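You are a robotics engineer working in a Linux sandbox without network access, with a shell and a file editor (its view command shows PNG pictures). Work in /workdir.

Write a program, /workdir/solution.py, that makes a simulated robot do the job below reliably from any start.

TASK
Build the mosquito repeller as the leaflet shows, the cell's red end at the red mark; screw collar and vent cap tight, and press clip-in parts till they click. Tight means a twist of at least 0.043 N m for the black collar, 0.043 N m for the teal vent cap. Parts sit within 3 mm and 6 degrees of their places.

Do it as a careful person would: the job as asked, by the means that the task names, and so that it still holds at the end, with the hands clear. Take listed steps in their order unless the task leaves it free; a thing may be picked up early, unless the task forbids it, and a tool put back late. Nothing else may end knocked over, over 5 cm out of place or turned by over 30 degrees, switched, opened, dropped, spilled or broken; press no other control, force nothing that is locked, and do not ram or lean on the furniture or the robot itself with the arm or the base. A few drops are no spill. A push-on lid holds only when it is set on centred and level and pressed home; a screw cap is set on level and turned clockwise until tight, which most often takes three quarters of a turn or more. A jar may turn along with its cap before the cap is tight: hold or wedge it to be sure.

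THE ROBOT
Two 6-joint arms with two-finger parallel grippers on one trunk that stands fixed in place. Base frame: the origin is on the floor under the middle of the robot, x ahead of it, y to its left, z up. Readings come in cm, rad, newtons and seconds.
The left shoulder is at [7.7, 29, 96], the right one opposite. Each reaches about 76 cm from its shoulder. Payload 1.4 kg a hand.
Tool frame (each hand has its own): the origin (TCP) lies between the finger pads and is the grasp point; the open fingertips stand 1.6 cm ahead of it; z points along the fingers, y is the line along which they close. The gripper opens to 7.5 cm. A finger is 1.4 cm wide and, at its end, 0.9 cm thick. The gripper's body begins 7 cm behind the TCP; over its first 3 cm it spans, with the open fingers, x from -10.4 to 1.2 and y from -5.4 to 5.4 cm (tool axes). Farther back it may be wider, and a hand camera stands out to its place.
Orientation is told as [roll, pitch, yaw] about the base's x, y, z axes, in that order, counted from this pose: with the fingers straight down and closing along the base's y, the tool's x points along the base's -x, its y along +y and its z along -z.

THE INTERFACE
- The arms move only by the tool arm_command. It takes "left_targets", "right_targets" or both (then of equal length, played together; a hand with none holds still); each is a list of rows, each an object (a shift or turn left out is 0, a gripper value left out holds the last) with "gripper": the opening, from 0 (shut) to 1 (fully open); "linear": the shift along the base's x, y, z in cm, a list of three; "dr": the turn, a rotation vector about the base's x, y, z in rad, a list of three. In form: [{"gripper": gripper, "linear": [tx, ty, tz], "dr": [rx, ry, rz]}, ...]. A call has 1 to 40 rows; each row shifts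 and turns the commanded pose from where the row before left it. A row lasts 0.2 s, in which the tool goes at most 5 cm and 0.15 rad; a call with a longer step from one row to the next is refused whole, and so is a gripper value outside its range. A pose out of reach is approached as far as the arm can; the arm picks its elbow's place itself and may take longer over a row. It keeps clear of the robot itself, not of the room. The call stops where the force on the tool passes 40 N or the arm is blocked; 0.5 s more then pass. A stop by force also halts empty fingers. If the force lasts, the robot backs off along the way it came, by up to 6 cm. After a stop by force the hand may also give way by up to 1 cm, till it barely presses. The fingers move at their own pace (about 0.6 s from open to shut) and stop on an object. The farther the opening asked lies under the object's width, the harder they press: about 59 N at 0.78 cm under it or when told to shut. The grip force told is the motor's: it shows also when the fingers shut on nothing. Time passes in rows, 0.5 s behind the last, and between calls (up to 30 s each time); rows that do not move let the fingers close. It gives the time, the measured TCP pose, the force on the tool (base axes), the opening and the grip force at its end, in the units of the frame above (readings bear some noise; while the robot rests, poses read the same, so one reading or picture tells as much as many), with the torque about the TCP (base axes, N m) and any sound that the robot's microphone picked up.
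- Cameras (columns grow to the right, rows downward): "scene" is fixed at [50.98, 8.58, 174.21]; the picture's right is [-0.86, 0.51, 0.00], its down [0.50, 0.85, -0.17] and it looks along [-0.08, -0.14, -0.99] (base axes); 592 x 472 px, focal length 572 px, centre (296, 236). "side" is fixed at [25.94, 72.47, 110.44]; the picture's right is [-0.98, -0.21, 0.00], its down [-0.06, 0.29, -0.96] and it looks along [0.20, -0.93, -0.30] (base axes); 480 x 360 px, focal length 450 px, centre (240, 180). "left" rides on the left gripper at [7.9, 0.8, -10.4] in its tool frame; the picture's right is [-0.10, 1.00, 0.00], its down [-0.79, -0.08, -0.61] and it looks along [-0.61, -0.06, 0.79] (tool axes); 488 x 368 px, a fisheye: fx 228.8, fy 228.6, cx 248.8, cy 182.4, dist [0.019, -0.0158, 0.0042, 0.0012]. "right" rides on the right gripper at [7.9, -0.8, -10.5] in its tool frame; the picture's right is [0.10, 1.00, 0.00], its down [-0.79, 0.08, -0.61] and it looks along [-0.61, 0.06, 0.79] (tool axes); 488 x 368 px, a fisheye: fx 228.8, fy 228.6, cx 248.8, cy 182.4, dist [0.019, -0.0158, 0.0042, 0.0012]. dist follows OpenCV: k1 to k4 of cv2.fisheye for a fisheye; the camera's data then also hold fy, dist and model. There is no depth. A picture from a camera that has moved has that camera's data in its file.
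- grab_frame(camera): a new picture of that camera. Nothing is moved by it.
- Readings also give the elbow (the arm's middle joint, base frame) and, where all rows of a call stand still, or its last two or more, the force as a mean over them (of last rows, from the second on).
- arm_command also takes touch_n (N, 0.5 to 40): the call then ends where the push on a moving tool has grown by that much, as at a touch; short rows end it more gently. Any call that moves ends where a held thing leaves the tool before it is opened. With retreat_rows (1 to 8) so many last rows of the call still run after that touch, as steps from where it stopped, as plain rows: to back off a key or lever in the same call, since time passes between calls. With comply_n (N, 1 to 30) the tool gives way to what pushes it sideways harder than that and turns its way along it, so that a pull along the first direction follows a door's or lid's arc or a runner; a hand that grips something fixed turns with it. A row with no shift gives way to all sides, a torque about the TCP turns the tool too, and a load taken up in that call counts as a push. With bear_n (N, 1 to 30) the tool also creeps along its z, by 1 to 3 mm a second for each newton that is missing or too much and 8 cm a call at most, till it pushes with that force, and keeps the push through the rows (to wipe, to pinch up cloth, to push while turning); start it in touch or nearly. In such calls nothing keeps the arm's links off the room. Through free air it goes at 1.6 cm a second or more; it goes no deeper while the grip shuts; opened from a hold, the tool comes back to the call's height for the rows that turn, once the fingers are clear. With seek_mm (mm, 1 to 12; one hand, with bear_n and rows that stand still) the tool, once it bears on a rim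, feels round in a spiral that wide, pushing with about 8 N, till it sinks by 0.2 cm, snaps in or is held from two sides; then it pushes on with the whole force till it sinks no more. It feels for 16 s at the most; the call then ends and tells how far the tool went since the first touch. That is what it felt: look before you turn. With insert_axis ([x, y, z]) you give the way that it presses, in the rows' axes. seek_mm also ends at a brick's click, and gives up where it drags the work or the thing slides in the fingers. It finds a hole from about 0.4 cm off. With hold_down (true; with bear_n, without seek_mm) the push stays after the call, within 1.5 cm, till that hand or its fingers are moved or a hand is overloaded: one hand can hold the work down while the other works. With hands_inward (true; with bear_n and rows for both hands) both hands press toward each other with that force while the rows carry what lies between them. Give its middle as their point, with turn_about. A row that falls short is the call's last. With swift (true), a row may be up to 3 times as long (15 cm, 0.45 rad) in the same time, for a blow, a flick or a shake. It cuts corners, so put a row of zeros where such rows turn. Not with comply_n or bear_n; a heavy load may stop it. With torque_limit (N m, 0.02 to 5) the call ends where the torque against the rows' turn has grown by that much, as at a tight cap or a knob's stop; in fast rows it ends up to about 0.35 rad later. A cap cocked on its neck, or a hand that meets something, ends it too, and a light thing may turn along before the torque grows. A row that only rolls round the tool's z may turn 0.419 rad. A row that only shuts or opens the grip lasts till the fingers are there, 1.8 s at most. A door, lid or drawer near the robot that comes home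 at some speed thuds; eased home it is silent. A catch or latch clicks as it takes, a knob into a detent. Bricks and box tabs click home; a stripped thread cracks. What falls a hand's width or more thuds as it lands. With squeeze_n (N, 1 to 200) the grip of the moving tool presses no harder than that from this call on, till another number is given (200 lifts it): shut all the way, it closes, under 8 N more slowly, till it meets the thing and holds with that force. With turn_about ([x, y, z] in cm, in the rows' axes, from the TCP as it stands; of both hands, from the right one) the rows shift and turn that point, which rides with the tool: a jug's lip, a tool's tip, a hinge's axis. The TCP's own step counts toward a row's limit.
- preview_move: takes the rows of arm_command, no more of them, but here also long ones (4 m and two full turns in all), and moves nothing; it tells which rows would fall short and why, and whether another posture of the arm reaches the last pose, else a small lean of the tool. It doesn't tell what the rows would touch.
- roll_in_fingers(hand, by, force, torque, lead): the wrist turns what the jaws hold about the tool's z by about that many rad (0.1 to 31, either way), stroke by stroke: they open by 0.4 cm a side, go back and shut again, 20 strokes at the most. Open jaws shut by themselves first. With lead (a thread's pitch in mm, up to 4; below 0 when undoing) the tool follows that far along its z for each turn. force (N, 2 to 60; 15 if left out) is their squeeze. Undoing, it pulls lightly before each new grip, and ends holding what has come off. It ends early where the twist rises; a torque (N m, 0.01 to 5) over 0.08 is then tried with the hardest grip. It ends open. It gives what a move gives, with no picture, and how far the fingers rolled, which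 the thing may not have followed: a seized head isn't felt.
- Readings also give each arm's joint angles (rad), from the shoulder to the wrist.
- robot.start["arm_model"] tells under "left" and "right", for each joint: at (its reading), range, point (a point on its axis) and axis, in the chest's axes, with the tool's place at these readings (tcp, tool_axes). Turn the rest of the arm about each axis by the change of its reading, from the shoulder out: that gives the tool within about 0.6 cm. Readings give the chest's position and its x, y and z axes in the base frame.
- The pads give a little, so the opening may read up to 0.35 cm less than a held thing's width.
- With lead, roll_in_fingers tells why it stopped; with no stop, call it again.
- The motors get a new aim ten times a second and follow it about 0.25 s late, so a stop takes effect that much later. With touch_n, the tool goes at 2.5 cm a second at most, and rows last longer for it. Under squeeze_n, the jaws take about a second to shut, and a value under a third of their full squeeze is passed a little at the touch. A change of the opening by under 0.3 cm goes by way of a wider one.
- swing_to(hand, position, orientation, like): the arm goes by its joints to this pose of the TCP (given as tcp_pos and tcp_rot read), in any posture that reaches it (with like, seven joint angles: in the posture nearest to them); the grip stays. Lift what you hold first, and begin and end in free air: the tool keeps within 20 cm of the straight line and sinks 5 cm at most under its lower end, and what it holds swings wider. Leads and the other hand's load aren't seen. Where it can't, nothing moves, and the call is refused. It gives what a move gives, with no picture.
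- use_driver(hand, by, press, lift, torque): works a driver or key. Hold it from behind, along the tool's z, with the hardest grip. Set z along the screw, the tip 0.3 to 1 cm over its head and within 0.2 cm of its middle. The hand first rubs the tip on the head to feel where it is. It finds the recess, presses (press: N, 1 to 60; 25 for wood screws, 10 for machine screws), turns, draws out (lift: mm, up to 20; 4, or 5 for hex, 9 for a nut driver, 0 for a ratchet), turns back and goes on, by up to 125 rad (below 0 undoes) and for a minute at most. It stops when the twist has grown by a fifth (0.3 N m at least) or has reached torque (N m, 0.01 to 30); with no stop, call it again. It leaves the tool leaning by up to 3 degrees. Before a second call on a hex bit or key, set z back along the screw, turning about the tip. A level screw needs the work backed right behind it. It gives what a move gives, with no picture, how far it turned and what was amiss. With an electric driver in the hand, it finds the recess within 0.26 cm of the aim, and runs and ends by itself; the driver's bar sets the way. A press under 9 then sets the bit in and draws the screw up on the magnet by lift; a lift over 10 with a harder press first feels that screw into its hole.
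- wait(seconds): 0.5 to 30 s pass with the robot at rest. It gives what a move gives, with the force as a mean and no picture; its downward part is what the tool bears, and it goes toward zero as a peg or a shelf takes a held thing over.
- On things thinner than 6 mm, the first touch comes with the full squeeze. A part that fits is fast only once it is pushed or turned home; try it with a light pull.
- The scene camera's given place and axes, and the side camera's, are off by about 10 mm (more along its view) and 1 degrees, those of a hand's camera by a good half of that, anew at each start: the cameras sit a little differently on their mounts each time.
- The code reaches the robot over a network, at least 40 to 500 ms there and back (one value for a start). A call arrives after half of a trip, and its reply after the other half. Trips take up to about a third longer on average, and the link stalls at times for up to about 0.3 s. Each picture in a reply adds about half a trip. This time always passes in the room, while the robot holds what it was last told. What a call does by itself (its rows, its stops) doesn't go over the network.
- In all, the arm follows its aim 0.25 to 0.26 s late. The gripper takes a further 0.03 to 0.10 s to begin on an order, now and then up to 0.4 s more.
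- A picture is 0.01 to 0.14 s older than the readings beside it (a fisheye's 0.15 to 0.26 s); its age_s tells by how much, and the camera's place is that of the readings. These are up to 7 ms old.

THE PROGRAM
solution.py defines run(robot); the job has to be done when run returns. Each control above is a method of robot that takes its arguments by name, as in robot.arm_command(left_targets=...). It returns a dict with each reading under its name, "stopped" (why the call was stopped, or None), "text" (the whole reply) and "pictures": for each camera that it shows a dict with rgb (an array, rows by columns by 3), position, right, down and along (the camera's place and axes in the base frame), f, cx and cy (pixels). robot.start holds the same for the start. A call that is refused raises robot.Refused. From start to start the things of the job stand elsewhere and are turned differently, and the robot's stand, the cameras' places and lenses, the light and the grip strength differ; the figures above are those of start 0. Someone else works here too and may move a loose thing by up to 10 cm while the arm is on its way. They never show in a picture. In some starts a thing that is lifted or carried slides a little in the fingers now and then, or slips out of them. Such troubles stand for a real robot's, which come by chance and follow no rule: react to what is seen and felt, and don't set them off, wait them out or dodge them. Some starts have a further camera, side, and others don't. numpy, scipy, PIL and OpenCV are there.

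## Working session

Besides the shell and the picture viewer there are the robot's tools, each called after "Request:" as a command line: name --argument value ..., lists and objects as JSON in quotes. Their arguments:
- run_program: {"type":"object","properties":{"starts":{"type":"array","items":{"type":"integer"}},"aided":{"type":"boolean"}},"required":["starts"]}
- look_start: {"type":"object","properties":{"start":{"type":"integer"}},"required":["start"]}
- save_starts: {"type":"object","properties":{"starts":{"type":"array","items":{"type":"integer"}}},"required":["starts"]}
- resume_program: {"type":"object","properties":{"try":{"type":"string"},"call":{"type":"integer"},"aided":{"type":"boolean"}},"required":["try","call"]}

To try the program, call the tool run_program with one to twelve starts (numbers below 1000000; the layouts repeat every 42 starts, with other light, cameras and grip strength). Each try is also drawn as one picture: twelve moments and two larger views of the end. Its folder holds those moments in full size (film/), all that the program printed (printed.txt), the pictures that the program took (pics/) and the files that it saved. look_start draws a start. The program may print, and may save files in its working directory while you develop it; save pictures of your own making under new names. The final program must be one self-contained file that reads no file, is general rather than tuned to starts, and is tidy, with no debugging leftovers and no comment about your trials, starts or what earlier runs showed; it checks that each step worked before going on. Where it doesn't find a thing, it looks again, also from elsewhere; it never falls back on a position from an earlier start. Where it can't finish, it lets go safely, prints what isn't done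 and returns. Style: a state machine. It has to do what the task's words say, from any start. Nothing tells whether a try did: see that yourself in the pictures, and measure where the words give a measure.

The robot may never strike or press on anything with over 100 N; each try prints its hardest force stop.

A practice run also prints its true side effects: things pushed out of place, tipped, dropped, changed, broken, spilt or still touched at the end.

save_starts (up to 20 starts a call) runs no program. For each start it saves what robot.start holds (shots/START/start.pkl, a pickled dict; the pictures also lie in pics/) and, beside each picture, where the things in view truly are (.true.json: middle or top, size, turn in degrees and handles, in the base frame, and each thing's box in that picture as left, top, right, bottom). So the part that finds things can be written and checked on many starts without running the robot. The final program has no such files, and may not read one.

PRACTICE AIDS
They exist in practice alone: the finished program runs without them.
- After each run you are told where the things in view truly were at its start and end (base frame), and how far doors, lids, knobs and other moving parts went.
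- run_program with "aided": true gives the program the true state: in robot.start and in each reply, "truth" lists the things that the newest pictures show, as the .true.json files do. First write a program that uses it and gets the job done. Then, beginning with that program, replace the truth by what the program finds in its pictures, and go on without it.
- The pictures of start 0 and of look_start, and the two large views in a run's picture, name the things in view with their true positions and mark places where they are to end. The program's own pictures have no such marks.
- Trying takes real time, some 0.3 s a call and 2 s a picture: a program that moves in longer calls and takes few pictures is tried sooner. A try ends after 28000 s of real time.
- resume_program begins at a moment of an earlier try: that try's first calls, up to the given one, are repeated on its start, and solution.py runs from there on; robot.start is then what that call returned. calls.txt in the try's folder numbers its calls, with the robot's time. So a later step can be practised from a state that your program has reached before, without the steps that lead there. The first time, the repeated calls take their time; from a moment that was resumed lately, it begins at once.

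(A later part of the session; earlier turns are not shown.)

```bash
cd /workdir; ls; ls dev src runs
```

```text
dev
mont.py
pics
runs
shots
solution.py
src
start0
tru.py
v
dev:
__pycache__
ba.py
cam.py
fing.json
fing.py
kin.py
loc.py
models.py
par.json
rig.py
t1.py
t2.py
t3.py
t4.py
vis.py

runs:
004_start4
005_start0
006_start19
006_start49
006_start7
007_start4
007_start6
008_start4

src:
a_geometry.py
b_arm.py
```

```bash
cd /workdir; cat src/a_geometry.py; cat src/b_arm.py
```

```text
"""Builds the mosquito repeller.

Lengths are in cm and angles in rad; a pose is a 4 x 4 matrix in the base frame.
The hand cameras locate themselves and the parts by fitting edge models, a planner picks
grips (standing parts up or passing them between the hands where needed), and a state
machine takes the parts through the leaflet's steps, checking each before the next.
"""
from dataclasses import dataclass, field

import cv2
import numpy as np
from scipy.spatial.transform import Rotation

cv2.setNumThreads(1)

# ---------------------------------------------------------------- geometry

EX, EY, EZ = np.eye(3)
DOWN = np.diag([-1.0, 1.0, -1.0])
TABLE = 75.0
norm = np.linalg.norm


def unit(v):
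    v = np.asarray(v, float)
    return v / (np.sqrt((v * v).sum(-1, keepdims=True)) + 1e-12)


def cross(a, b):
    return a[..., [1, 2, 0]] * b[..., [2, 0, 1]] - a[..., [2, 0, 1]] * b[..., [1, 2, 0]]


def rotation(vector):
    return cv2.Rodrigues(np.asarray(vector, float))[0]


def rotation_vector(R):
    return Rotation.from_matrix(R).as_rotvec()


def about(axis, angle):
    """Rotation matrices about a coordinate axis (0, 1, 2), for any array of angles."""
    angle = np.asarray(angle, float)
    i, j = (axis + 1) % 3, (axis + 2) % 3
    R = np.zeros(angle.shape + (3, 3))
    R[..., axis, axis] = 1
    R[..., i, i] = R[..., j, j] = np.cos(angle)
    R[..., j, i] = np.sin(angle)
    R[..., i, j] = -np.sin(angle)
    return R


def pose(R=np.eye(3), t=(0, 0, 0)):
    R, t = np.asarray(R, float), np.asarray(t, float)
    T = np.zeros(np.broadcast_shapes(R.shape[:-2], t.shape[:-1]) + (4, 4))
    T[..., :3, :3], T[..., :3, 3], T[..., 3, 3] = R, t, 1
    return T


def inverse(T):
    R = np.swapaxes(T[..., :3, :3], -1, -2)
    return pose(R, -(R @ T[..., :3, 3:])[..., 0])


def apply(T, X):
    return np.asarray(X, float) @ T[:3, :3].T + T[:3, 3]


def shifted(T, d):
    T = T.copy()
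    T[..., :3, 3] += d
    return T


def nudged(T, d):
    """T shifted by d[:3] and turned about its own origin by d[3:]."""
    return pose(rotation(d[3:]) @ T[:3, :3], T[:3, 3] + d[:3])


def gap(A, B):
    """The nudge that takes B to A."""
    return np.r_[A[:3, 3] - B[:3, 3], rotation_vector(A[:3, :3] @ B[:3, :3].T)]


def turn_onto(a, b):
    """The shortest rotation that takes direction a to direction b."""
    axis = cross(a, b)
    if norm(axis) < 1e-6:
        axis = cross(a, EX if abs(a[0]) < 0.9 else EY) * 1e-6
    return rotation(unit(axis * 1e6) * np.arctan2(norm(cross(a, b)), a @ b))


def angle_between(a, b):
    return np.arccos(np.clip((a * b).sum(-1), -1, 1))


def wrap(angle, period=2 * np.pi):
    return (angle + period / 2) % period - period / 2


def lever(offset):
    """Turns a nudge about one point into the same motion about a point offset from it."""
    L = np.eye(6)
    L[:3, 3:] = cross(np.eye(3), np.asarray(offset, float)).T
    return L


def spread(*sigmas):
    return np.diag(np.square(sigmas).astype(float))


class Trouble(Exception):
    """A step did not work out; the state machine decides what to try next."""


# ---------------------------------------------------------------- the arms

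class Chain:
    """Closed-form kinematics. Joints: azimuth, shoulder, elbow, wrist pitch, wrist lean, roll."""

    REAL = [0, 1, 3, 4, 5, 6]
    ZERO = np.array([0, 0, 1, 1, 1, 0]) * np.pi / 2
    LEAST_ELBOW = -1.05

    def __init__(self, model, chest):
        point = np.array(model["point"])[self.REAL] + chest
        axis = np.array(model["axis"])[self.REAL]
        mirror = np.sign(axis[0, 2])
        self.sign = np.array([mirror, 1, 1, 1, -mirror, -mirror])
        u = self.joints(model["at"])
        self.low, self.high = np.sort(self.joints(np.array(model["range"]).T), axis=0)
        self.low[2] = max(self.low[2], self.LEAST_ELBOW)
        self.base = point[0] * [1, 1, 0]
        wrist = point[5] + axis[5] * ((point[4] - point[5]) @ axis[5])
        links = np.diff([self.base, point[1], point[2], point[3], wrist], axis=0) @ about(2, u[0])
        pitches = np.r_[0, np.cumsum(u[1:4])]
        self.links = np.array([about(1, -a) @ v * [1, 0, 1] for a, v in zip(pitches, links)])
        self.hand = np.array(model["tool_axes"]) @ (model["tcp"] + chest - wrist) * [1, 0, 1]

    def joints(self, reading):
        return (np.asarray(reading)[..., self.REAL] - self.ZERO) * self.sign

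    def frames(self, u):
        yaw = about(2, u[..., 0])
        pitches = np.cumsum(u[..., 1:4], -1)
        turns = [yaw] + [yaw @ about(1, pitches[..., k]) for k in range(3)]
        points = [self.base + 0 * yaw[..., 0]]
        for R, link in zip(turns, self.links):
            points.append(points[-1] + R @ link)
        R = turns[3] @ about(0, u[..., 4]) @ about(2, u[..., 5]) @ DOWN
        axes = [yaw[..., 2]] + [yaw[..., 1]] * 3 + [turns[3][..., 0], -R[..., 2]]
        return pose(R, points[-1] + R @ self.hand), points + points[-1:], axes

    def forward(self, u):
        return self.frames(np.asarray(u))[0]

    def jacobian(self, u, at=None):
        T, points, axes = self.frames(u)
        axes = np.array(axes)
        at = T[:3, 3] if at is None else at
        return np.vstack([cross(axes, at - np.array(points)).T, axes.T])

    def solve(self, T):
        """Joints for tool poses, and how far they stay inside their limits (negative: no)."""
        R = T[..., :3, :3]
        wrist = T[..., :3, 3] - R @ self.hand - self.base
        yaw = np.arctan2(wrist[..., 1], wrist[..., 0])
        M = about(2, -yaw) @ R @ DOWN
        lean = -np.arcsin(np.clip(M[..., 1, 2], -1, 1))
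        pitch = np.arctan2(M[..., 0, 2], M[..., 2, 2])
        roll = np.arctan2(M[..., 1, 0], M[..., 1, 1])
        last = about(1, pitch) @ self.links[3] + self.links[0]
        r = np.hypot(wrist[..., 0], wrist[..., 1]) - last[..., 0]
        z = wrist[..., 2] - last[..., 2]
        d, (a, b) = np.hypot(r, z), norm(self.links[1:3], axis=1)
        bends = np.arctan2(self.links[1:3, 0], self.links[1:3, 2])
        inner = lambda a, b: np.arccos(np.clip((a * a + d * d - b * b) / (2 * a * d), -1, 1))
        upper = np.arctan2(r, z) - inner(a, b) - bends[0]
        fore = np.arctan2(r, z) + inner(b, a) - bends[1]
        u = np.stack([yaw, upper, fore - upper, pitch - fore, lean, roll], -1)
        return u, np.minimum(u - self.low, self.high - u).min(-1)


class Calibration:
    """Kalman filter on how the true arm differs from its readings.

    State: joint offsets, play, sag under weight, a shift of the base, and a local
    remainder that is forgotten as the arm moves on.
    """

    PLAY = np.array([0.003, 0.001, 0.001, 0.002, 0.003, 0.0045])
    LOCAL = np.array([0.003, 0.003, 0.004, 0.005, 0.004, 0.005])

    def __init__(self, chain):
        self.chain = chain
        self.x = np.r_[np.zeros(6), self.PLAY, np.zeros(12)]
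        self.P = spread(*[0.025] * 6, *[0.0012] * 6, *[0.015] * 3, 1.0, 1.0, 0.5, *self.LOCAL)
        self.side = np.zeros(6)

    def follow(self, step):
        self.side = np.clip(self.side + step / (self.PLAY + 0.001), -1, 1)
        keep = np.exp(-np.abs(step[:5]).sum() / 0.8 - abs(step[5]) / 2)
        scale = np.r_[np.ones(18), [keep] * 6]
        self.x *= scale
        self.P *= np.outer(scale, scale)
        self.P[18:, 18:] += spread(*self.LOCAL) * (1 - keep ** 2) + 0.0002 ** 2 * np.eye(6)

    def terms(self, u, side=None):
        """The matrix that takes the state to joint errors."""
        T, points, axes = self.chain.frames(u)
        sag = np.zeros((6, 3))
        weight = 0.7 * points[4] + 0.3 * T[:3, 3]
        for k in range(3):
            sag[k + 1, k] = cross(weight - points[k + 1], -EZ) @ axes[k + 1] / 30
        side = self.side if side is None else side
        return np.hstack([np.eye(6), -np.diag(side), sag, np.zeros((6, 3)), np.eye(6)])

    def true_pose(self, u, side=None):
        return shifted(self.chain.forward(u + self.terms(u, side) @ self.x), self.x[15:18])

    def sensitivity(self, u, at):
        F = self.chain.jacobian(u, at) @ self.terms(u)
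        F[:3, 15:18] = np.eye(3)
        return F

    def joints_for(self, T, side=None):
        """The readings at which the tool truly has pose T."""
        u, _ = self.chain.solve(shifted(T, -self.x[15:18]))
        return u - self.terms(u - self.terms(u, side) @ self.x, side) @ self.x

    def solve(self, T):
        """Approximate readings and margins to the limits for many true poses."""
        u, _ = self.chain.solve(shifted(T, -self.x[15:18]))
        u = u - self.x[:6]
        return u, np.minimum(u - self.chain.low, self.chain.high - u).min(-1)

    def learn(self, F, prior, change, posterior):
        gain = self.P @ F.T @ np.linalg.inv(prior)
        self.x += gain @ change
        self.P -= gain @ (prior - posterior) @ gain.T


class Arm:
    """Moves one arm in joint space, leading each joint by its friction."""

    OPEN = 7.5
    LEVER = np.array([40, 35, 35, 24, 17, 6.0])
    STIFFNESS = np.array([40, 40, 40, 10, 10, 10.0])

    def __init__(self, robot, name):
        self.robot, self.name = robot, name
        self.chain = Chain(robot.start["arm_model"][name], np.array(robot.start["chest position"]))
        self.cal = Calibration(self.chain)
        self.friction = np.array([[-7, -24, -14, -14, -11, -10], [7, 19, 13, 12, 11, 10]]) / 1000
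        self.u, self.sounds = None, []
        self.read(robot.start)
        self.aim = self.u.copy()
        self.commanded = self.chain.forward(self.aim)
        self.heading = np.zeros(6)

    def read(self, reply):
        u = self.chain.joints(reply[self.name + "_joint angles"])
        J = self.chain.jacobian(u)[:3]
        miss = reply[self.name + "_tcp_pos"] - self.chain.forward(u)[:3, 3]
        self.observe(u + J.T @ np.linalg.solve(J @ J.T + 200 * np.eye(3), miss))
        self.width = reply[self.name + "_gripper_width"]
        self.force = np.array(reply[self.name + "_ft_force"])
        self.sounds += [line for line in reply["text"].lower().splitlines()
                        if any(word in line for word in ("click", "thud", "crack"))]

    def observe(self, u):
        if self.u is not None:
            self.cal.follow(u - self.u)
        self.u = u

    @property
    def tool(self):
        return self.cal.true_pose(self.u)

    def send(self, aims, opening=None, **options):
        """Runs one row for each joint aim, adding rows wherever a step would be too long."""
        rows, last = [], self.commanded
        for aim in aims:
            aim = np.clip(aim, self.chain.low - [0, 0, 0.2, 0, 0, 0] + 0.005, self.chain.high - 0.005)
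            d = gap(self.chain.forward(aim), last)
            n = int(max(norm(d[:3]) / 4.9, norm(d[3:]) / 0.147)) + 1
            rows += [d / n] * n
            last, self.aim = nudged(last, d), aim
        while rows:
            batch, rows = rows[:40], rows[40:]
            targets = [{"linear": d[:3].tolist(), "dr": d[3:].tolist()} for d in batch]
            if opening is not None:
                targets[0]["gripper"] = float(np.clip(opening / self.OPEN, 0, 1))
            reply = self.robot.arm_command(**{self.name + "_targets": targets}, **options)
            self.read(reply)
            if reply["stopped"]:
                self.resync()
                raise Trouble(f"the {self.name} arm was stopped: {reply['stopped']}")
        self.commanded = last

    def resync(self):
        """After a stop the commanded pose is unknown; it is about where the arm stands."""
        self.aim, self.heading = self.u.copy(), np.zeros(6)
        self.commanded = self.chain.forward(self.aim)

    def lead(self, heading):
        return np.where(heading > 0, self.friction[1], -self.friction[0]) * heading

    def follow(self, path, opening=None, rest=1, **options):
        """Passes through the joint waypoints; rows are spaced as given."""
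        aims, last = [], self.u
        for u in path:
            step = u - last
            self.heading = np.where(np.abs(step) * self.LEVER > 0.01, np.sign(step), self.heading)
            aims.append(u + self.lead(self.heading))
            last = u
        self.send(aims + aims[-1:] * rest, opening, **options)

    def note_friction(self, before):
        """Joints that have just slid show how far the aim must lead them."""
        lag = self.aim - self.u
        for k in np.flatnonzero(((self.u - before) * self.heading > 0.002) & (lag * self.heading > 0)):
            row = int(self.heading[k] > 0)
            self.friction[row, k] += 0.35 * np.clip(lag[k] - self.friction[row, k], -0.008, 0.008)

    def step_to(self, u, rows=1):
        """One small correction; joints that are close enough keep their aim."""
        miss, before = u - self.u, self.u
        move = np.abs(miss) * self.LEVER > 0.015
        heading = np.where(move, np.sign(miss), self.heading)
        onward = self.aim + miss
        fresh = u + 0.85 * self.lead(heading)
        goal = np.where(heading != self.heading, fresh,
                        heading * np.maximum(heading * onward, heading * fresh))
        self.heading = heading
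        self.send(np.linspace(self.aim, np.where(move, goal, self.aim), rows + 1)[1:])
        self.note_friction(before)

    def settle(self, T, point=(0, 0, 0), within=0.05, height=0.1, tilt=0.012, tries=5):
        """Servoes the tool to pose T, judged at a point of the tool. The wrist does the last bit."""
        target = apply(T, point)
        for _ in range(tries):
            at = apply(self.tool, point)
            miss, turn = target - at, gap(T, self.tool)[3:]
            if norm(miss[:2]) < within and abs(miss[2]) < height and norm(turn) < tilt:
                return True
            J = self.chain.jacobian(self.u, at - self.cal.x[15:18])
            step = np.zeros(6)
            step[3:5] = np.linalg.solve(J[:2, 3:5], miss[:2])
            left = np.r_[miss, turn] - J @ step
            if abs(left[2]) > height or norm(left[3:]) > tilt:
                step = np.linalg.solve(J, np.r_[miss, turn])
            side = np.clip(self.cal.side + step / (self.cal.PLAY + 0.001), -1, 1)
            self.step_to(self.u + step + 0.7 * (side - self.cal.side) * self.cal.x[6:12])
        return norm((target - apply(self.tool, point))[:2]) < 2 * within

    def load(self, force, point=(0, 0, 0)):
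        """The lead of the aim at which a point of the tool pushes with this force (N)."""
        J = self.chain.jacobian(self.u, apply(self.chain.forward(self.u), point))
        return J[:3].T @ force / 100 / self.STIFFNESS

    def grip(self, opening, **options):
        self.send([self.aim], opening, **options)
```

```bash
cd /workdir; cat dev/vis.py; cat dev/models.py; cat dev/par.json; cat dev/fing.json
```

```text
import numpy as np, cv2
from kin import rv, logm
EX,EY,EZ=np.eye(3)
def unit(v):
    v=np.asarray(v,float); return v/(np.linalg.norm(v,axis=-1,keepdims=True)+1e-12)
def cross(a,b):
    return np.stack([a[...,1]*b[...,2]-a[...,2]*b[...,1],a[...,2]*b[...,0]-a[...,0]*b[...,2],a[...,0]*b[...,1]-a[...,1]*b[...,0]],-1)
def pose(R=np.eye(3),t=(0,0,0)):
    T=np.eye(4);T[:3,:3]=R;T[:3,3]=t;return T
def inv(T): return pose(T[:3,:3].T,-T[:3,:3].T@T[:3,3])
def app(T,X): return np.asarray(X,float)@T[:3,:3].T+T[:3,3]
def nudge(T,d): return pose(rv(d[3:])@T[:3,:3],T[:3,3]+d[:3])
def gap(A,B): return np.r_[A[:3,3]-B[:3,3],logm(A[:3,:3]@B[:3,:3].T)]
CREASE,ROUNDED,DARK,MARK,SIDE=range(5)
class Shape:
    COUNTS=None;AT=0
    def count(s,n):
        if Shape.COUNTS is None: return n
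        if Shape.AT>=len(Shape.COUNTS): Shape.COUNTS.append(n)
        Shape.AT+=1;return Shape.COUNTS[Shape.AT-1]
    def __init__(s,step=.25):
        s.step=step;s.rows=[];s.solids=[]
    def add(s,P,T,n1,n2,out,kind,bulge=0.):
        n=len(P);b=lambda v:np.broadcast_to(v,(n,3))
        s.rows.append(np.hstack([P,b(T),b(n1),b(n2),b(out),np.full((n,1),kind),np.full((n,1),bulge)]))
    def line(s,a,b,n1,n2,out,kind,bulge=0.):
        a,b=np.array(a,float),np.array(b,float);L=np.linalg.norm(b-a)
        n=s.count(max(2,int(L/s.step+.377)));u=(np.arange(n)+.5)/n
        s.add(a+u[:,None]*(b-a),(b-a)/L,n1,n2,out,kind,bulge)
    def box(s,lo,hi,rho=0.,edges=True):
        lo,hi=np.array(lo,float),np.array(hi,float);c,h=(lo+hi)/2,(hi-lo)/2;I=np.eye(3)
        s.solids.append((np.vstack([I,-I]),np.r_[hi,-lo]-.35*rho))
        if not edges: return s
        for k in range(3):
            i,j=(k+1)%3,(k+2)%3
            for a in(-1,1):
                for b in(-1,1):
                    m=c+I[i]*a*(h[i]-rho)+I[j]*b*(h[j]-rho);e=I[k]*(h[k]-rho)
                    s.line(m-e,m+e,a*I[i],b*I[j],unit(a*I[i]+b*I[j]),ROUNDED if rho else CREASE,rho)
        return s
    def around(s,r):
        n=s.count(max(12,4*int(1.57*r/s.step+.377)));a=(np.arange(n)+.5)*2*np.pi/n
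        return np.c_[np.cos(a),np.sin(a),0*a]
    def cyl(s,r,z0,z1,x=0,y=0,rho=0.,ends=(1,1)):
        a=np.arange(16)*np.pi/8;N=np.c_[np.cos(a),np.sin(a),0*a];c=np.array([x,y,0.])
        s.solids.append((np.vstack([N,EZ,-EZ]),np.r_[N@c+r*.98-.35*rho,z1,-z0]))
        U=s.around(r)
        for z,g,on in((z0,-1,ends[0]),(z1,1,ends[1])):
            if on: s.add(c+U*(r-rho)+EZ*(z-g*rho),cross(EZ,U),U,g*EZ,unit(U+g*EZ),ROUNDED if rho else CREASE,rho)
        for g in(-1,1): s.line(c+EZ*(z0+rho),c+EZ*(z1-rho),EZ,EZ,g*EZ,SIDE,r)
        return s
    def hole(s,r,z,x=0,y=0,up=1,kind=DARK):
        U=s.around(r);s.add(np.array([x,y,z])+U*r,cross(EZ,U),up*EZ,up*EZ,U,kind);return s
    def patch(s,c,u,v,kind=DARK):
        c,u,v=(np.array(a,float) for a in(c,u,v));n=unit(cross(u,v))
        for a,b in((u,v),(v,u)):
            for g in(-1,1): s.line(c+g*a-b,c+g*a+b,n,n,g*unit(a),kind)
        return s
    def done(s):
        s.E=np.vstack(s.rows);lo,hi=s.E[:,:3].min(0),s.E[:,:3].max(0);s.mid=(lo+hi)/2
        s.size=(np.linalg.norm(s.E[:,:3]-s.mid,axis=1)+s.E[:,16]).max()+.2;return s
    def outline(s,eye):
        E=s.E;P,T,out,kind,bulge=E[:,:3],E[:,3:6],E[:,12:15].copy(),E[:,15].astype(int),E[:,16]
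        ray=unit(eye-P);f1=(E[:,6:9]*ray).sum(1);f2=(E[:,9:12]*ray).sum(1)
        side=unit(cross(T,ray));sg=np.where(kind==SIDE,(out*T).sum(1),np.sign((side*out).sum(1)))
        side*=sg[:,None]
        d=np.linalg.norm(eye-P,axis=1);sb=np.minimum(bulge/d,.9)
        P=P+bulge[:,None]*(side*np.sqrt(1-sb*sb)[:,None]+ray*sb[:,None])
        rim=(f1*f2<0)|(kind==SIDE)
        ok=np.where(kind==SIDE,np.abs(f1)<.97,np.where(kind==ROUNDED,rim,np.maximum(f1,f2)>np.where(kind>=DARK,.2,.04)))
        ok&=np.abs((T*ray).sum(1))<.97
        return P,T,side,kind,rim,ok
    def blocks(s,P,eye,grow=-.03):
        hit=np.zeros(len(P),bool);D=eye-P
        for N,b in s.solids:
            a=D@N.T;c=b+grow-P@N.T
            with np.errstate(divide='ignore',invalid='ignore'): t=c/a
            hit|=np.maximum(np.where(a<0,t,0).max(1),0)<np.minimum(np.where(a>=0,t,1).min(1),1)
        return hit
class View:
    def __init__(s,p):
        s.p=p;s.rgb=p['rgb'];s.f=np.array([p['f'],p.get('fy',p['f'])]);s.c=np.array([p['cx'],p['cy']])-.5
        s.k=p['dist'] if p.get('model')=='fisheye' else None
        u,_,v=np.linalg.svd(np.array([p['right'],p['down'],p['along']]).T)
        s.T=pose(u@v,p['position']);s.told=s.T.copy()
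        s.img=cv2.GaussianBlur(s.rgb.astype(np.float32),(0,0),.6)
    def pix(s,X):
        if s.k is None: return s.c+s.f*X[...,:2]/np.maximum(X[...,2:],1e-3)
        r=np.hypot(X[...,0],X[...,1])+1e-9;a=np.arctan2(r,X[...,2]);b=np.minimum(a*a,2.5);k=s.k
        return s.c+s.f*X[...,:2]*(a*(1+b*(k[0]+b*(k[1]+b*(k[2]+b*k[3]))))/r)[...,None]
    def project(s,X): return s.pix((np.asarray(X,float)-s.T[:3,3])@s.T[:3,:3])
    def inside(s,uv,m=3):
        h,w=s.rgb.shape[:2];ok=(uv[...,0]>m)&(uv[...,0]<w-1-m)&(uv[...,1]>m)&(uv[...,1]<h-1-m)
        return ok if s.k is None else ok&(np.linalg.norm(uv-s.c,axis=-1)<240-m)
    def sample(s,uv,img=None):
        uv=uv.astype(np.float32);return cv2.remap(s.img if img is None else img,uv[...,0],uv[...,1],cv2.INTER_LINEAR,borderMode=cv2.BORDER_REPLICATE)
def contour(v,shape,T,others=(),mask=None):
    eye=app(inv(T),v.T[:3,3]);P,Tn,side,kind,rim,ok=shape.outline(eye)
    X=app(T,P);uv=v.project(X);ok&=v.inside(uv)
    i=np.flatnonzero(ok);i=i[~shape.blocks(P[i]+.04*side[i]*rim[i,None],eye)]
    D=unit(X-v.T[:3,3])
    for o,To in others:
        c=app(To,o.mid)-v.T[:3,3];near=(D[i]@c)**2>c@c-o.size**2
        if near.any():
            Ti=inv(To);near[near]=o.blocks(app(Ti,X[i[near]]),app(Ti,v.T[:3,3]));i=i[~near]
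    if mask is not None: i=i[~mask[uv[i,1].round().astype(int),uv[i,0].round().astype(int)]]
    X=X[i];uv=uv[i]
    t=unit(v.project(X+.01*Tn[i]@T[:3,:3].T)-uv);n=np.c_[t[:,1],-t[:,0]]
    n*=np.sign((n*(v.project(X+.01*side[i]@T[:3,:3].T)-uv)).sum(1))[:,None]
    return i,X,uv,n,kind[i],rim[i]
def response(v,uv,n,kind,reach):
    s=np.arange(-reach-.5,reach+.6,.5);t=np.c_[-n[:,1],n[:,0]]
    C=sum(v.sample(uv[:,None]+s[None,:,None]*n[:,None]+o*t[:,None]) for o in(-1,0,1))/3
    G=C[:,2:]-C[:,:-2];L=G.mean(2);ch=G-L[...,None]
    g=np.sqrt(L*L+1.5*(ch*ch).sum(2))
    g=np.where((kind==DARK)[:,None],np.maximum(L,0),g)
    return s[1:-1],g,C[:,1:-1]
def pick(s,g,reach):
    peak=np.zeros_like(g,bool);peak[:,1:-1]=(g[:,1:-1]>=g[:,:-2])&(g[:,1:-1]>g[:,2:])
    sc=peak*np.sqrt(g)*np.exp(-.5*(s/(.6*reach))**2)
    j=np.clip(sc.argmax(1),1,len(s)-2);r=np.arange(len(g));a,b,c=g[r,j-1],g[r,j],g[r,j+1]
    d=s[j]+.5*np.clip(.5*(a-c)/np.minimum(a-2*b+c,-1e-6),-1,1)
    return d,peak[r,j]*b*b/(b*b+16)
def grad(v,X,n):
    uv=v.project(X);return np.stack([((v.project(X+.01*e)-uv)*n).sum(1)/.01 for e in np.eye(3)],1)
def draw(v,items,z=3,box=None):
    im=cv2.resize(v.rgb,None,fx=z,fy=z,interpolation=cv2.INTER_CUBIC)
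    for uv in items:
        for u in uv: cv2.circle(im,tuple(np.round(((u+.5)*z-.5)*16).astype(int)),14,(255,0,255),-1,cv2.LINE_AA,4)
    return im
from vis import *
PAR=dict(ft=2.4,fr=.3,sx=-3.8,sy=0,sa=2.45,sb=2.2,si=1.85,sj=1.55,bx=2.2,by=0,bw=.95,bl=3.35,py=4.,pr=.21,lx=5.9,ly=2.1,lr=.42,ux=5.9,uy=-1.95,ur=.62,rz=1.2,ry=2.6,rw=.7,rl=.6,
 st=6.8,sr=.15,so=2.1,sn=1.8,sf=6.2,sh=.6,sp=1.0,spr=.17,wz=2.6,wh=.9,ww=.4,
 rb=4.2,rr=.3,rn=1.,rh=.6, cr=2.4,ch=.6,cq=1.5,cqr=.16, gr=1.4,gh=.5,gz=.5, kr=1.3,kh=.45, hr=.8,hh=.35,hz=.8,hs=.55, br=.9,bz=.8,bs=.55,brr=.15,er=.65,ez=.8,es=.38,err=.12, vz=.6,vr=.1,cz=2.1,padr=0)
def build(p):
    g=type('G',(),p);M={}
    s=Shape(.4).box((-7.6,-5,0),(7.6,5,g.ft),g.fr)
    s.box((g.sx-g.sa,g.sy-g.sb,g.ft),(g.sx+g.sa,g.sy+g.sb,3.2)).patch((g.sx,g.sy,3.2),(g.si,0,0),(0,g.sj,0),MARK)
    s.patch((g.bx,g.by,g.ft),(g.bw,0,0),(0,g.bl,0))
    s.step=.2
    for y in(-g.py,g.py): s.hole(g.pr,g.ft,g.bx,g.by+y)
    s.hole(g.lr,g.ft,g.lx,g.ly).hole(g.ur,g.ft,g.ux,g.uy)
    M['foot']=s
    M['pad']=Shape(.6).box((-11.2,-14.5,0),(11.2,14.5,1.4))
    s=Shape(.3).box((-2.8,-2.5,0),(2.8,2.5,g.st),g.sr).cyl(g.so,g.st,7.4).hole(g.sn,7.4,kind=MARK).patch((0,-2.5,g.wz),(g.ww,0,0),(0,0,g.wh),MARK)
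    M['shell']=s
    M['refill']=Shape(.25).box((-1.8,-1.5,0),(1.8,1.5,g.rb),g.rr).cyl(g.rn,g.rb,5.4).hole(g.rh,5.4)
    s=Shape(.25).cyl(g.cr,0,2.4).hole(g.ch,2.4);M['cap']=s
    M['ring']=Shape(.2).cyl(g.gr,g.gz,2.2).hole(g.gh,2.2)
    M['collar']=Shape(.2).cyl(g.kr,0,2.2).hole(g.kh,2.2)
    M['holder']=Shape(.15).cyl(g.hr,g.hz,1.4).cyl(g.hs,0,g.hz,ends=(1,0)).hole(g.hh,1.4)
    M['button']=Shape(.15).cyl(g.br,g.bz,1.6,rho=g.brr).cyl(g.bs,0,g.bz,ends=(1,0))
    M['lens']=Shape(.15).cyl(g.er,g.ez,1.6,rho=g.err).cyl(g.es,0,g.ez,ends=(1,0))
    M['cover']=Shape(.3).box((-1.35,-4.4,g.vz),(1.35,4.4,1.9))
    M['cell']=Shape(.25).cyl(.9,0,6.4)
    M['wick']=Shape(.3).cyl(.35,0,8.5)
    return {k:v.done() for k,v in M.items()}
NAMES=dict(foot='weighted heater foot',cell='green heater cell',refill='amber refill',wick='beige wick',cover='teal cell cover',holder='white wick holder',collar='black collar',shell='white heater shell',ring='brown heating ring',cap='teal vent cap',button='orange button cap',lens='green lamp lens',pad='grey parts pad',leaflet='mosquito repeller leaflet')
def true_poses(tr):
    out={};T={t['name']:t for t in tr}
    for k,n in NAMES.items():
        if n not in T or k=='leaflet': continue
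        t=T[n];c=np.array(t['centre'])
        if k=='pad': out[k]=pose(np.eye(3),c-[0,0,.7])
        elif k=='cell': out[k]=pose(rv([0,np.pi/2,0]),c-[3.25,0,0])
        elif t['tilt']==0: out[k]=pose(rv([0,0,np.radians(t['yaw'])]),[c[0],c[1],t['foot_top_z'][0]])
    return out
{"ft": 2.4372768056499696, "fr": 0.40919846077208316, "sx": -3.5603029501521033, "sy": 0.0027551113135658094, "sa": 2.44011432068982, "sb": 2.1344903893090312, "si": 1.8622798937940819, "sj": 1.56963382226211, "bx": 2.2528718239592904, "by": -0.009808415804853811, "bw": 0.9638927831517272, "bl": 3.309465518293153, "py": 3.910525119046913, "pr": 0.18962160637767414, "lx": 5.855653374478721, "ly": 1.9956724159447763, "lr": 0.3840815512250314, "ux": 5.854743862111018, "uy": -2.014400558621593, "ur": 0.591798450523948, "rz": 1.2, "ry": 2.6, "rw": 0.7, "rl": 0.6, "st": 6.834793144878634, "sr": 0.12170602723114157, "so": 1.9826901809081812, "sn": 1.6900355795230588, "sf": 6.2, "sh": 0.6, "sp": 1.0, "spr": 0.17, "wz": 2.7092479299222525, "wh": 1.4267181535729543, "ww": 0.47889185684232793, "rb": 4.255940027102038, "rr": 0.4607643945055566, "rn": 0.902815455248699, "rh": 0.5672176330288624, "cr": 2.4365410183779677, "ch": 0.6423366406233011, "cq": 1.5, "cqr": 0.16, "gr": 1.4207758166015383, "gh": 0.5312652966138196, "gz": 0.4226184535740669, "kr": 1.291943425400173, "kh": 0.47900473708839186, "hr": 0.8375345308430548, "hh": 0.3353495714070714, "hz": 1.381534966018182, "hs": 0.5426171529304074, "br": 0.8193757434250967, "bz": 0.7374463339519588, "bs": 0.46177120845418207, "brr": 0.009063596599740894, "er": 0.5995103212672808, "ez": 0.8220267858664911, "es": 0.28314950965515295, "err": 0.08669464933212938, "vz": 0.6, "vr": 0.1, "cz": 2.1, "padr": 0.0}{"xf": 0.5465630312092884, "xg": 0.7645899274768685, "zt":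 1.6000792226206073, "t0": 0.31160679926945395, "t1": 0.7439296250646936, "z1": -1.1945796273454838, "t2": 2.1632683435223754, "z2": -4.886133370982414, "t3": 2.309983293871482, "z3": -5.540117683329009, "xb0": -0.5423398408823078, "i0": 0.03566077325086178, "xb1": -1.7914506673068193, "zb1": 0.06396742979554959, "i1": 0.013241409985106915, "xb2": -5.638222151245087, "zb2": -4.3605034517883094, "i2": 0.2610285003044688, "rx": 0.3, "rz": -7.3}
```

```bash
cd /workdir; cat dev/fing.py; cat dev/loc.py; cat dev/cam.py; cat solution.py; cat tru.py; cat mont.py
```

```text
from loc import *
from kin import rpy
import pickle,json
np.set_printoptions(precision=2,suppress=True,linewidth=190)
def tool_cam(p,st,h):
    v=View(p);return inv(pose(rpy(st[h+'_tcp_rot']),st[h+'_tcp_pos']))@v.told
S=[pickle.load(open(f'/workdir/shots/{i}/start.pkl','rb')) for i in range(48)]
MOUNT={}
for h in('left','right'):
    A=np.array([tool_cam(s['pictures'][h],s,h) for s in S]);m=A.mean(0);u,_,v=np.linalg.svd(m[:3,:3]);MOUNT[h]=pose(u@v,m[:3,3])
    if __name__=='__main__': print(h,m.round(4).tolist(),A[:,:3,3].std(0))
FP=dict(xf=.65,xg=.8,zt=1.6,t0=.25,t1=.65,z1=-.6,t2=1.6,z2=-4.5,t3=1.75,z3=-5.7,xb0=-.55,i0=0.,xb1=-1.5,zb1=.2,i1=0.,xb2=-6.,zb2=-4.,i2=.2,rx=.3,rz=-7.3)
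def pts(P,w):
    g=type('G',(),P);xf=lambda z:g.xf+(g.xg-g.xf)*(1.6-z)/7
    chain=np.array([(g.xb2,g.i2,g.zb2),(g.xb1,g.i1,g.zb1),(g.xb0,g.i0,g.zt),(g.xf,g.i0,g.zt),(g.xf,g.t0,g.zt),(xf(g.z1),g.t1,g.z1),(xf(g.z2),g.t2,g.z2),(xf(g.z3),g.t3,g.z3),(xf(g.z3)-2,g.t3,g.z3)])
    X=[];T=[]
    for sg in(1,-1):
        C=(chain+[0,w/2,0])*[1,sg,1]
        for a,b,n in zip(C[:-1],C[1:],(22,8,5,3,14,22,8,0)):
            if not n: continue
            u=(np.arange(n)+.8)/(n+.6);X.append(a+u[:,None]*(b-a));T.append(np.tile(unit(b-a)*sg,(n,1)))
    return np.vstack(X),np.vstack(T)
def meas(v,P,reach):
    X,T=pts(P,v.w);uv=v.project(X);t=unit(v.project(X+.01*T)-uv);n=np.c_[t[:,1],-t[:,0]]
    if n[45,0]<0: n=-n
    s,g,C=response(v,uv,n,np.full(len(X),DARK),reach);d,w=pick(s,g,reach)
    w=w*(uv[:,1]<262+0*d)
    return X,uv,n,d,w
if __name__=='__main__':
    groups=[]
    for s in S:
        for h in MOUNT:
            v=View(s['pictures'][h]);v.w=s[h+'_gripper_width'];v.h=h;groups.append([v])
    for run in('007_start4','007_start6'):
        G=[]
        for p in load(run)[2:5]: v=View(p);v.w=p['state']['left_gripper_width'];v.h='left';G.append(v)
        groups.append(G)
    for run in('006_start7','006_start49'):
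        W=load(run)
        for h,r in(('left',W[2:12:2]),('right',W[24:34:2])):
            G=[]
            for p in r: v=View(p);v.w=p['state'][h+'_gripper_width'];v.h=h;G.append(v)
            groups.append(G)
    P=dict(FP);free=list(P);rng=np.random.default_rng(0)
    for G in groups:
        best=(-1,)
        for tr in range(25):
            T=nudge(MOUNT[G[0].h],np.r_[rng.normal(size=3)*.4,0,0,0]);v=G[0];v.T=T
            for reach in(10,7,4,3):
                X,uv,n,d,w=meas(v,P,reach);Gd=grad(v,X,n);J=-Gd;sc=(w*np.exp(-.5*d*d)).sum();w=w/(1+(d/(.25*reach))**2)
                v.T=nudge(v.T,np.r_[np.linalg.solve(J.T@(J*w[:,None])+np.eye(3)*5,J.T@(w*d)),0,0,0])
            if sc>best[0]: best=(sc,v.T)
        for v in G: v.T=best[1]
    for reach in(6,5,4,4,3,3,3,2,2,2,2,2):
        n=len(free);N=n+6*len(groups);H=np.zeros((N,N));b=np.zeros(N);R=[]
        for j,f in enumerate(free):
            sg=.003 if f=='zt' else .5;H[j,j]+=1/sg**2;b[j]-=(P[f]-FP[f])/sg**2
        for a,G in enumerate(groups):
            c=np.r_[np.arange(n),n+6*a+np.arange(6)];L=np.diag(1/np.array([.35]*3+[.006]*3)**2);H[np.ix_(c[n:],c[n:])]+=L;b[c[n:]]-=L@gap(G[0].T,MOUNT[G[0].h])
            for v in G:
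                X,uv,nn,d,w=meas(v,P,reach);Gd=grad(v,X,nn);v.sc=(w*np.exp(-2*d*d)).sum()
                if reach<4 and v.sc<40: continue
                J=np.c_[np.array([((pts({**P,f:P[f]+.002},v.w)[0]-X)*Gd).sum(1)/.002 for f in free]).T,-Gd,-cross(X-v.T[:3,3],Gd)]
                R.append(d[w>.5]);w=w/(1+(d/(.2*reach))**2)/.4**2;H[np.ix_(c,c)]+=J.T@(J*w[:,None]);b[c]+=J.T@(w*d)
        x=np.linalg.solve(H,b)
        for j,f in enumerate(free): P[f]+=x[j]
        for a,G in enumerate(groups):
            for v in G: v.T=nudge(v.T,x[n+6*a:n+6*a+6])
    print(np.median(np.abs(np.concatenate(R))),{k:round(float(v),3) for k,v in P.items()})
    E=np.array([gap(G[0].T,MOUNT[G[0].h]) for G in groups]);ok=np.array([G[0].sc>40 for G in groups]);print(ok.mean(),E[ok].mean(0),E[ok].std(0)*[1,1,1,57,57,57])
    for G in groups[-4:]: e=gap(inv(MOUNT[G[0].h])@G[0].T,np.eye(4));print(G[0].h,e[:3],np.degrees(e[3:]))
    json.dump(P,open('fing.json','w'))
    save('a.png',tile([draw(v,[v.project(pts(P,v.w)[0])],3)[360:900,200:1300] for v in(groups[-1][0],groups[-5][2])],1))
from models import *
from cam import load,tile,save
import cv2
def finger_mask(V):
    A=np.array([v.rgb.astype(np.float32) for v in V]);m=(np.percentile(A.max(3),75,axis=0)<62)
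    m[:150]=0
    h=np.zeros(m.shape,np.uint8)
    for pts in ([(178,150),(195,160),(192,300),(85,290),(95,240)],[(302,150),(325,155),(415,240),(420,300),(305,300)],[(85,285),(420,285),(420,368),(85,368)]):
        cv2.fillPoly(h,[np.array(pts)],1)
    return cv2.dilate(h,np.ones((7,7),np.uint8))>0
def localise(v,M,O,names,mask,reaches=(16,12,9,7,5,4,3,2,2),sig=(1,1,1,.07,.07,.07),T0=None):
    T0=v.T.copy() if T0 is None else T0;L=np.diag(1/np.array(sig)**2)
    for reach in reaches:
        H=np.zeros((6,6));b=np.zeros(6);score=0
        for k in names:
            i,X,uv,n,kind,rim=contour(v,M[k],O[k],[(M[o],O[o]) for o in O if o!=k and o!='pad'],mask)
            if len(i)<2: continue
            s,g,_=response(v,uv,n,kind,reach);d,w=pick(s,g,reach)
            G=grad(v,X,n);J=-np.c_[G,cross(X-v.T[:3,3],G)]
            score+=(w*np.exp(-.5*(d/.7)**2)).sum()
            w=w/(1+(d/(.25*reach))**2)/(.3*reach)**2
            H+=J.T@(J*w[:,None]);b+=J.T@(w*d)
        v.T=nudge(v.T,np.linalg.solve(H+L,b-L@gap(v.T,T0)))
    return score,H
import numpy as np, cv2, pickle, glob
def load(run): return [pickle.load(open(f,'rb')) for f in sorted(glob.glob(f'/workdir/runs/{run}/v*.pkl'))]
def camR(p): 
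    R=np.array([p['right'],p['down'],p['along']]).T
    u,_,v=np.linalg.svd(R); return u@v
def projc(p,X):
    X=np.asarray(X,float)
    if p.get('model')=='fisheye':
        r=np.hypot(X[...,0],X[...,1])+1e-12; th=np.arctan2(r,X[...,2]); k=p['dist']; t2=th*th
        s=th*(1+t2*(k[0]+t2*(k[1]+t2*(k[2]+t2*k[3]))))/r
    else: s=1/X[...,2]
    return np.stack([p['cx']+p['f']*s*X[...,0],p['cy']+p.get('fy',p['f'])*s*X[...,1]],-1)
def proj(p,X,R=None,t=None):
    R=camR(p) if R is None else R; t=p['position'] if t is None else t
    return projc(p,(np.asarray(X)-t)@R)
def rect(p,o,u,v,w,h,res,R=None,t=None):
    a,b=np.meshgrid((np.arange(int(w/res))+.5)*res-w/2,(np.arange(int(h/res))+.5)*res-h/2)
    uv=proj(p,np.array(o)+a[...,None]*np.array(u)+b[...,None]*np.array(v),R,t).astype(np.float32)
    return cv2.remap(p['rgb'],uv[...,0],uv[...,1],cv2.INTER_CUBIC)
def tile(ims,cols):
    h=max(i.shape[0] for i in ims);w=max(i.shape[1] for i in ims)
    M=np.zeros((h*((len(ims)+cols-1)//cols),w*cols,3),np.uint8)
    for k,i in enumerate(ims): M[k//cols*h:k//cols*h+i.shape[0],k%cols*w:k%cols*w+i.shape[1]]=i
    return M
def save(f,im): cv2.imwrite('/workdir/v/'+f,im[...,::-1])
exec(open('/workdir/src/a_geometry.py').read()+open('/workdir/src/b_arm.py').read())
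np.set_printoptions(precision=2,suppress=True,linewidth=190)
def run(robot):
    f=open('log.txt','w');P=lambda *a:print(*a,file=f,flush=True)
    a=Arm(robot,'left');c=a.chain;rng=np.random.default_rng(1);n=[0]
    send=a.send
    def cs(*x,**k): n[0]+=1;return send(*x,**k)
    a.send=cs
    def go(T,**k):
        u=a.cal.joints_for(T);m=int(np.abs(u-a.u).max()/.1)+3;s=np.linspace(0,1,m+1)[1:];s=1-(1-s)**1.6
        b=a.u;a.follow(b+s[:,None]*(u-b),**k);a.note_friction(b)
    for i in range(10):
        T=pose(about(2,rng.uniform(-1,1))@DOWN,(rng.uniform(38,48),rng.uniform(30,40),rng.uniform(82,85)))
        go(T);e0=gap(T,a.tool)[:3]*10;n[0]=0;ok=a.settle(T,within=.04,tries=8);e1=gap(T,a.tool)[:3]*10;k=n[0]
        T=shifted(T,[0,0,-.6]);go(T,rest=0);e2=gap(T,a.tool)[:3]*10;n[0]=0;a.settle(T,within=.04,tries=8)
        P(i,'go',e0,'settled',k,e1,'down',e2,n[0],gap(T,a.tool)[:3]*10)
    P(a.friction*1000)
    for x,yaw in((36,0),(50,0),(44,1.4)):
        T=pose(about(2,yaw)@DOWN,(x,36,79));go(T,opening=0);go(shifted(T,[0,0,-2.6]));u0=a.u
        for F in(5,15,25,15):
            a.send(np.linspace(a.aim,u0+a.load(-EZ*F,(0,0,1.6)),4)[1:].tolist()+[u0+a.load(-EZ*F,(0,0,1.6))]*2)
            r=robot.wait(seconds=.5);a.read(r);J=c.jacobian(a.u,apply(c.forward(a.u),(0,0,1.6)));Fm=np.array(r['left_mean force'])
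            P(x,F,'F',Fm,'tau',-J[:3].T@Fm/100,'d',(a.aim-a.u)*1000,'moved',gap(c.forward(a.u),c.forward(u0))*[10,10,10,57,57,57])
        go(shifted(T,[0,0,2]))
import json,glob,os
def truth(s):
    d={}
    for f in glob.glob(f'shots/{s}/pics/*.true.json'):
        for t in json.load(open(f))['things']:
            d[t['name']]=t
    return d
import sys
from PIL import Image
def mont(files,out,cols,scale=1,crop=None):
    ims=[Image.open(f).convert('RGB') for f in files]
    if crop: ims=[i.crop(crop) for i in ims]
    ims=[i.resize((int(i.width*scale),int(i.height*scale)),Image.LANCZOS) for i in ims]
    w=max(i.width for i in ims);h=max(i.height for i in ims)
    rows=(len(ims)+cols-1)//cols
    M=Image.new('RGB',(w*cols,h*rows))
    for k,i in enumerate(ims): M.paste(i,((k%cols)*w,(k//cols)*h))
    M.save(out)
if __name__=='__main__':
    mont(sys.argv[4:],sys.argv[1],int(sys.argv[2]),float(sys.argv[3]))
```

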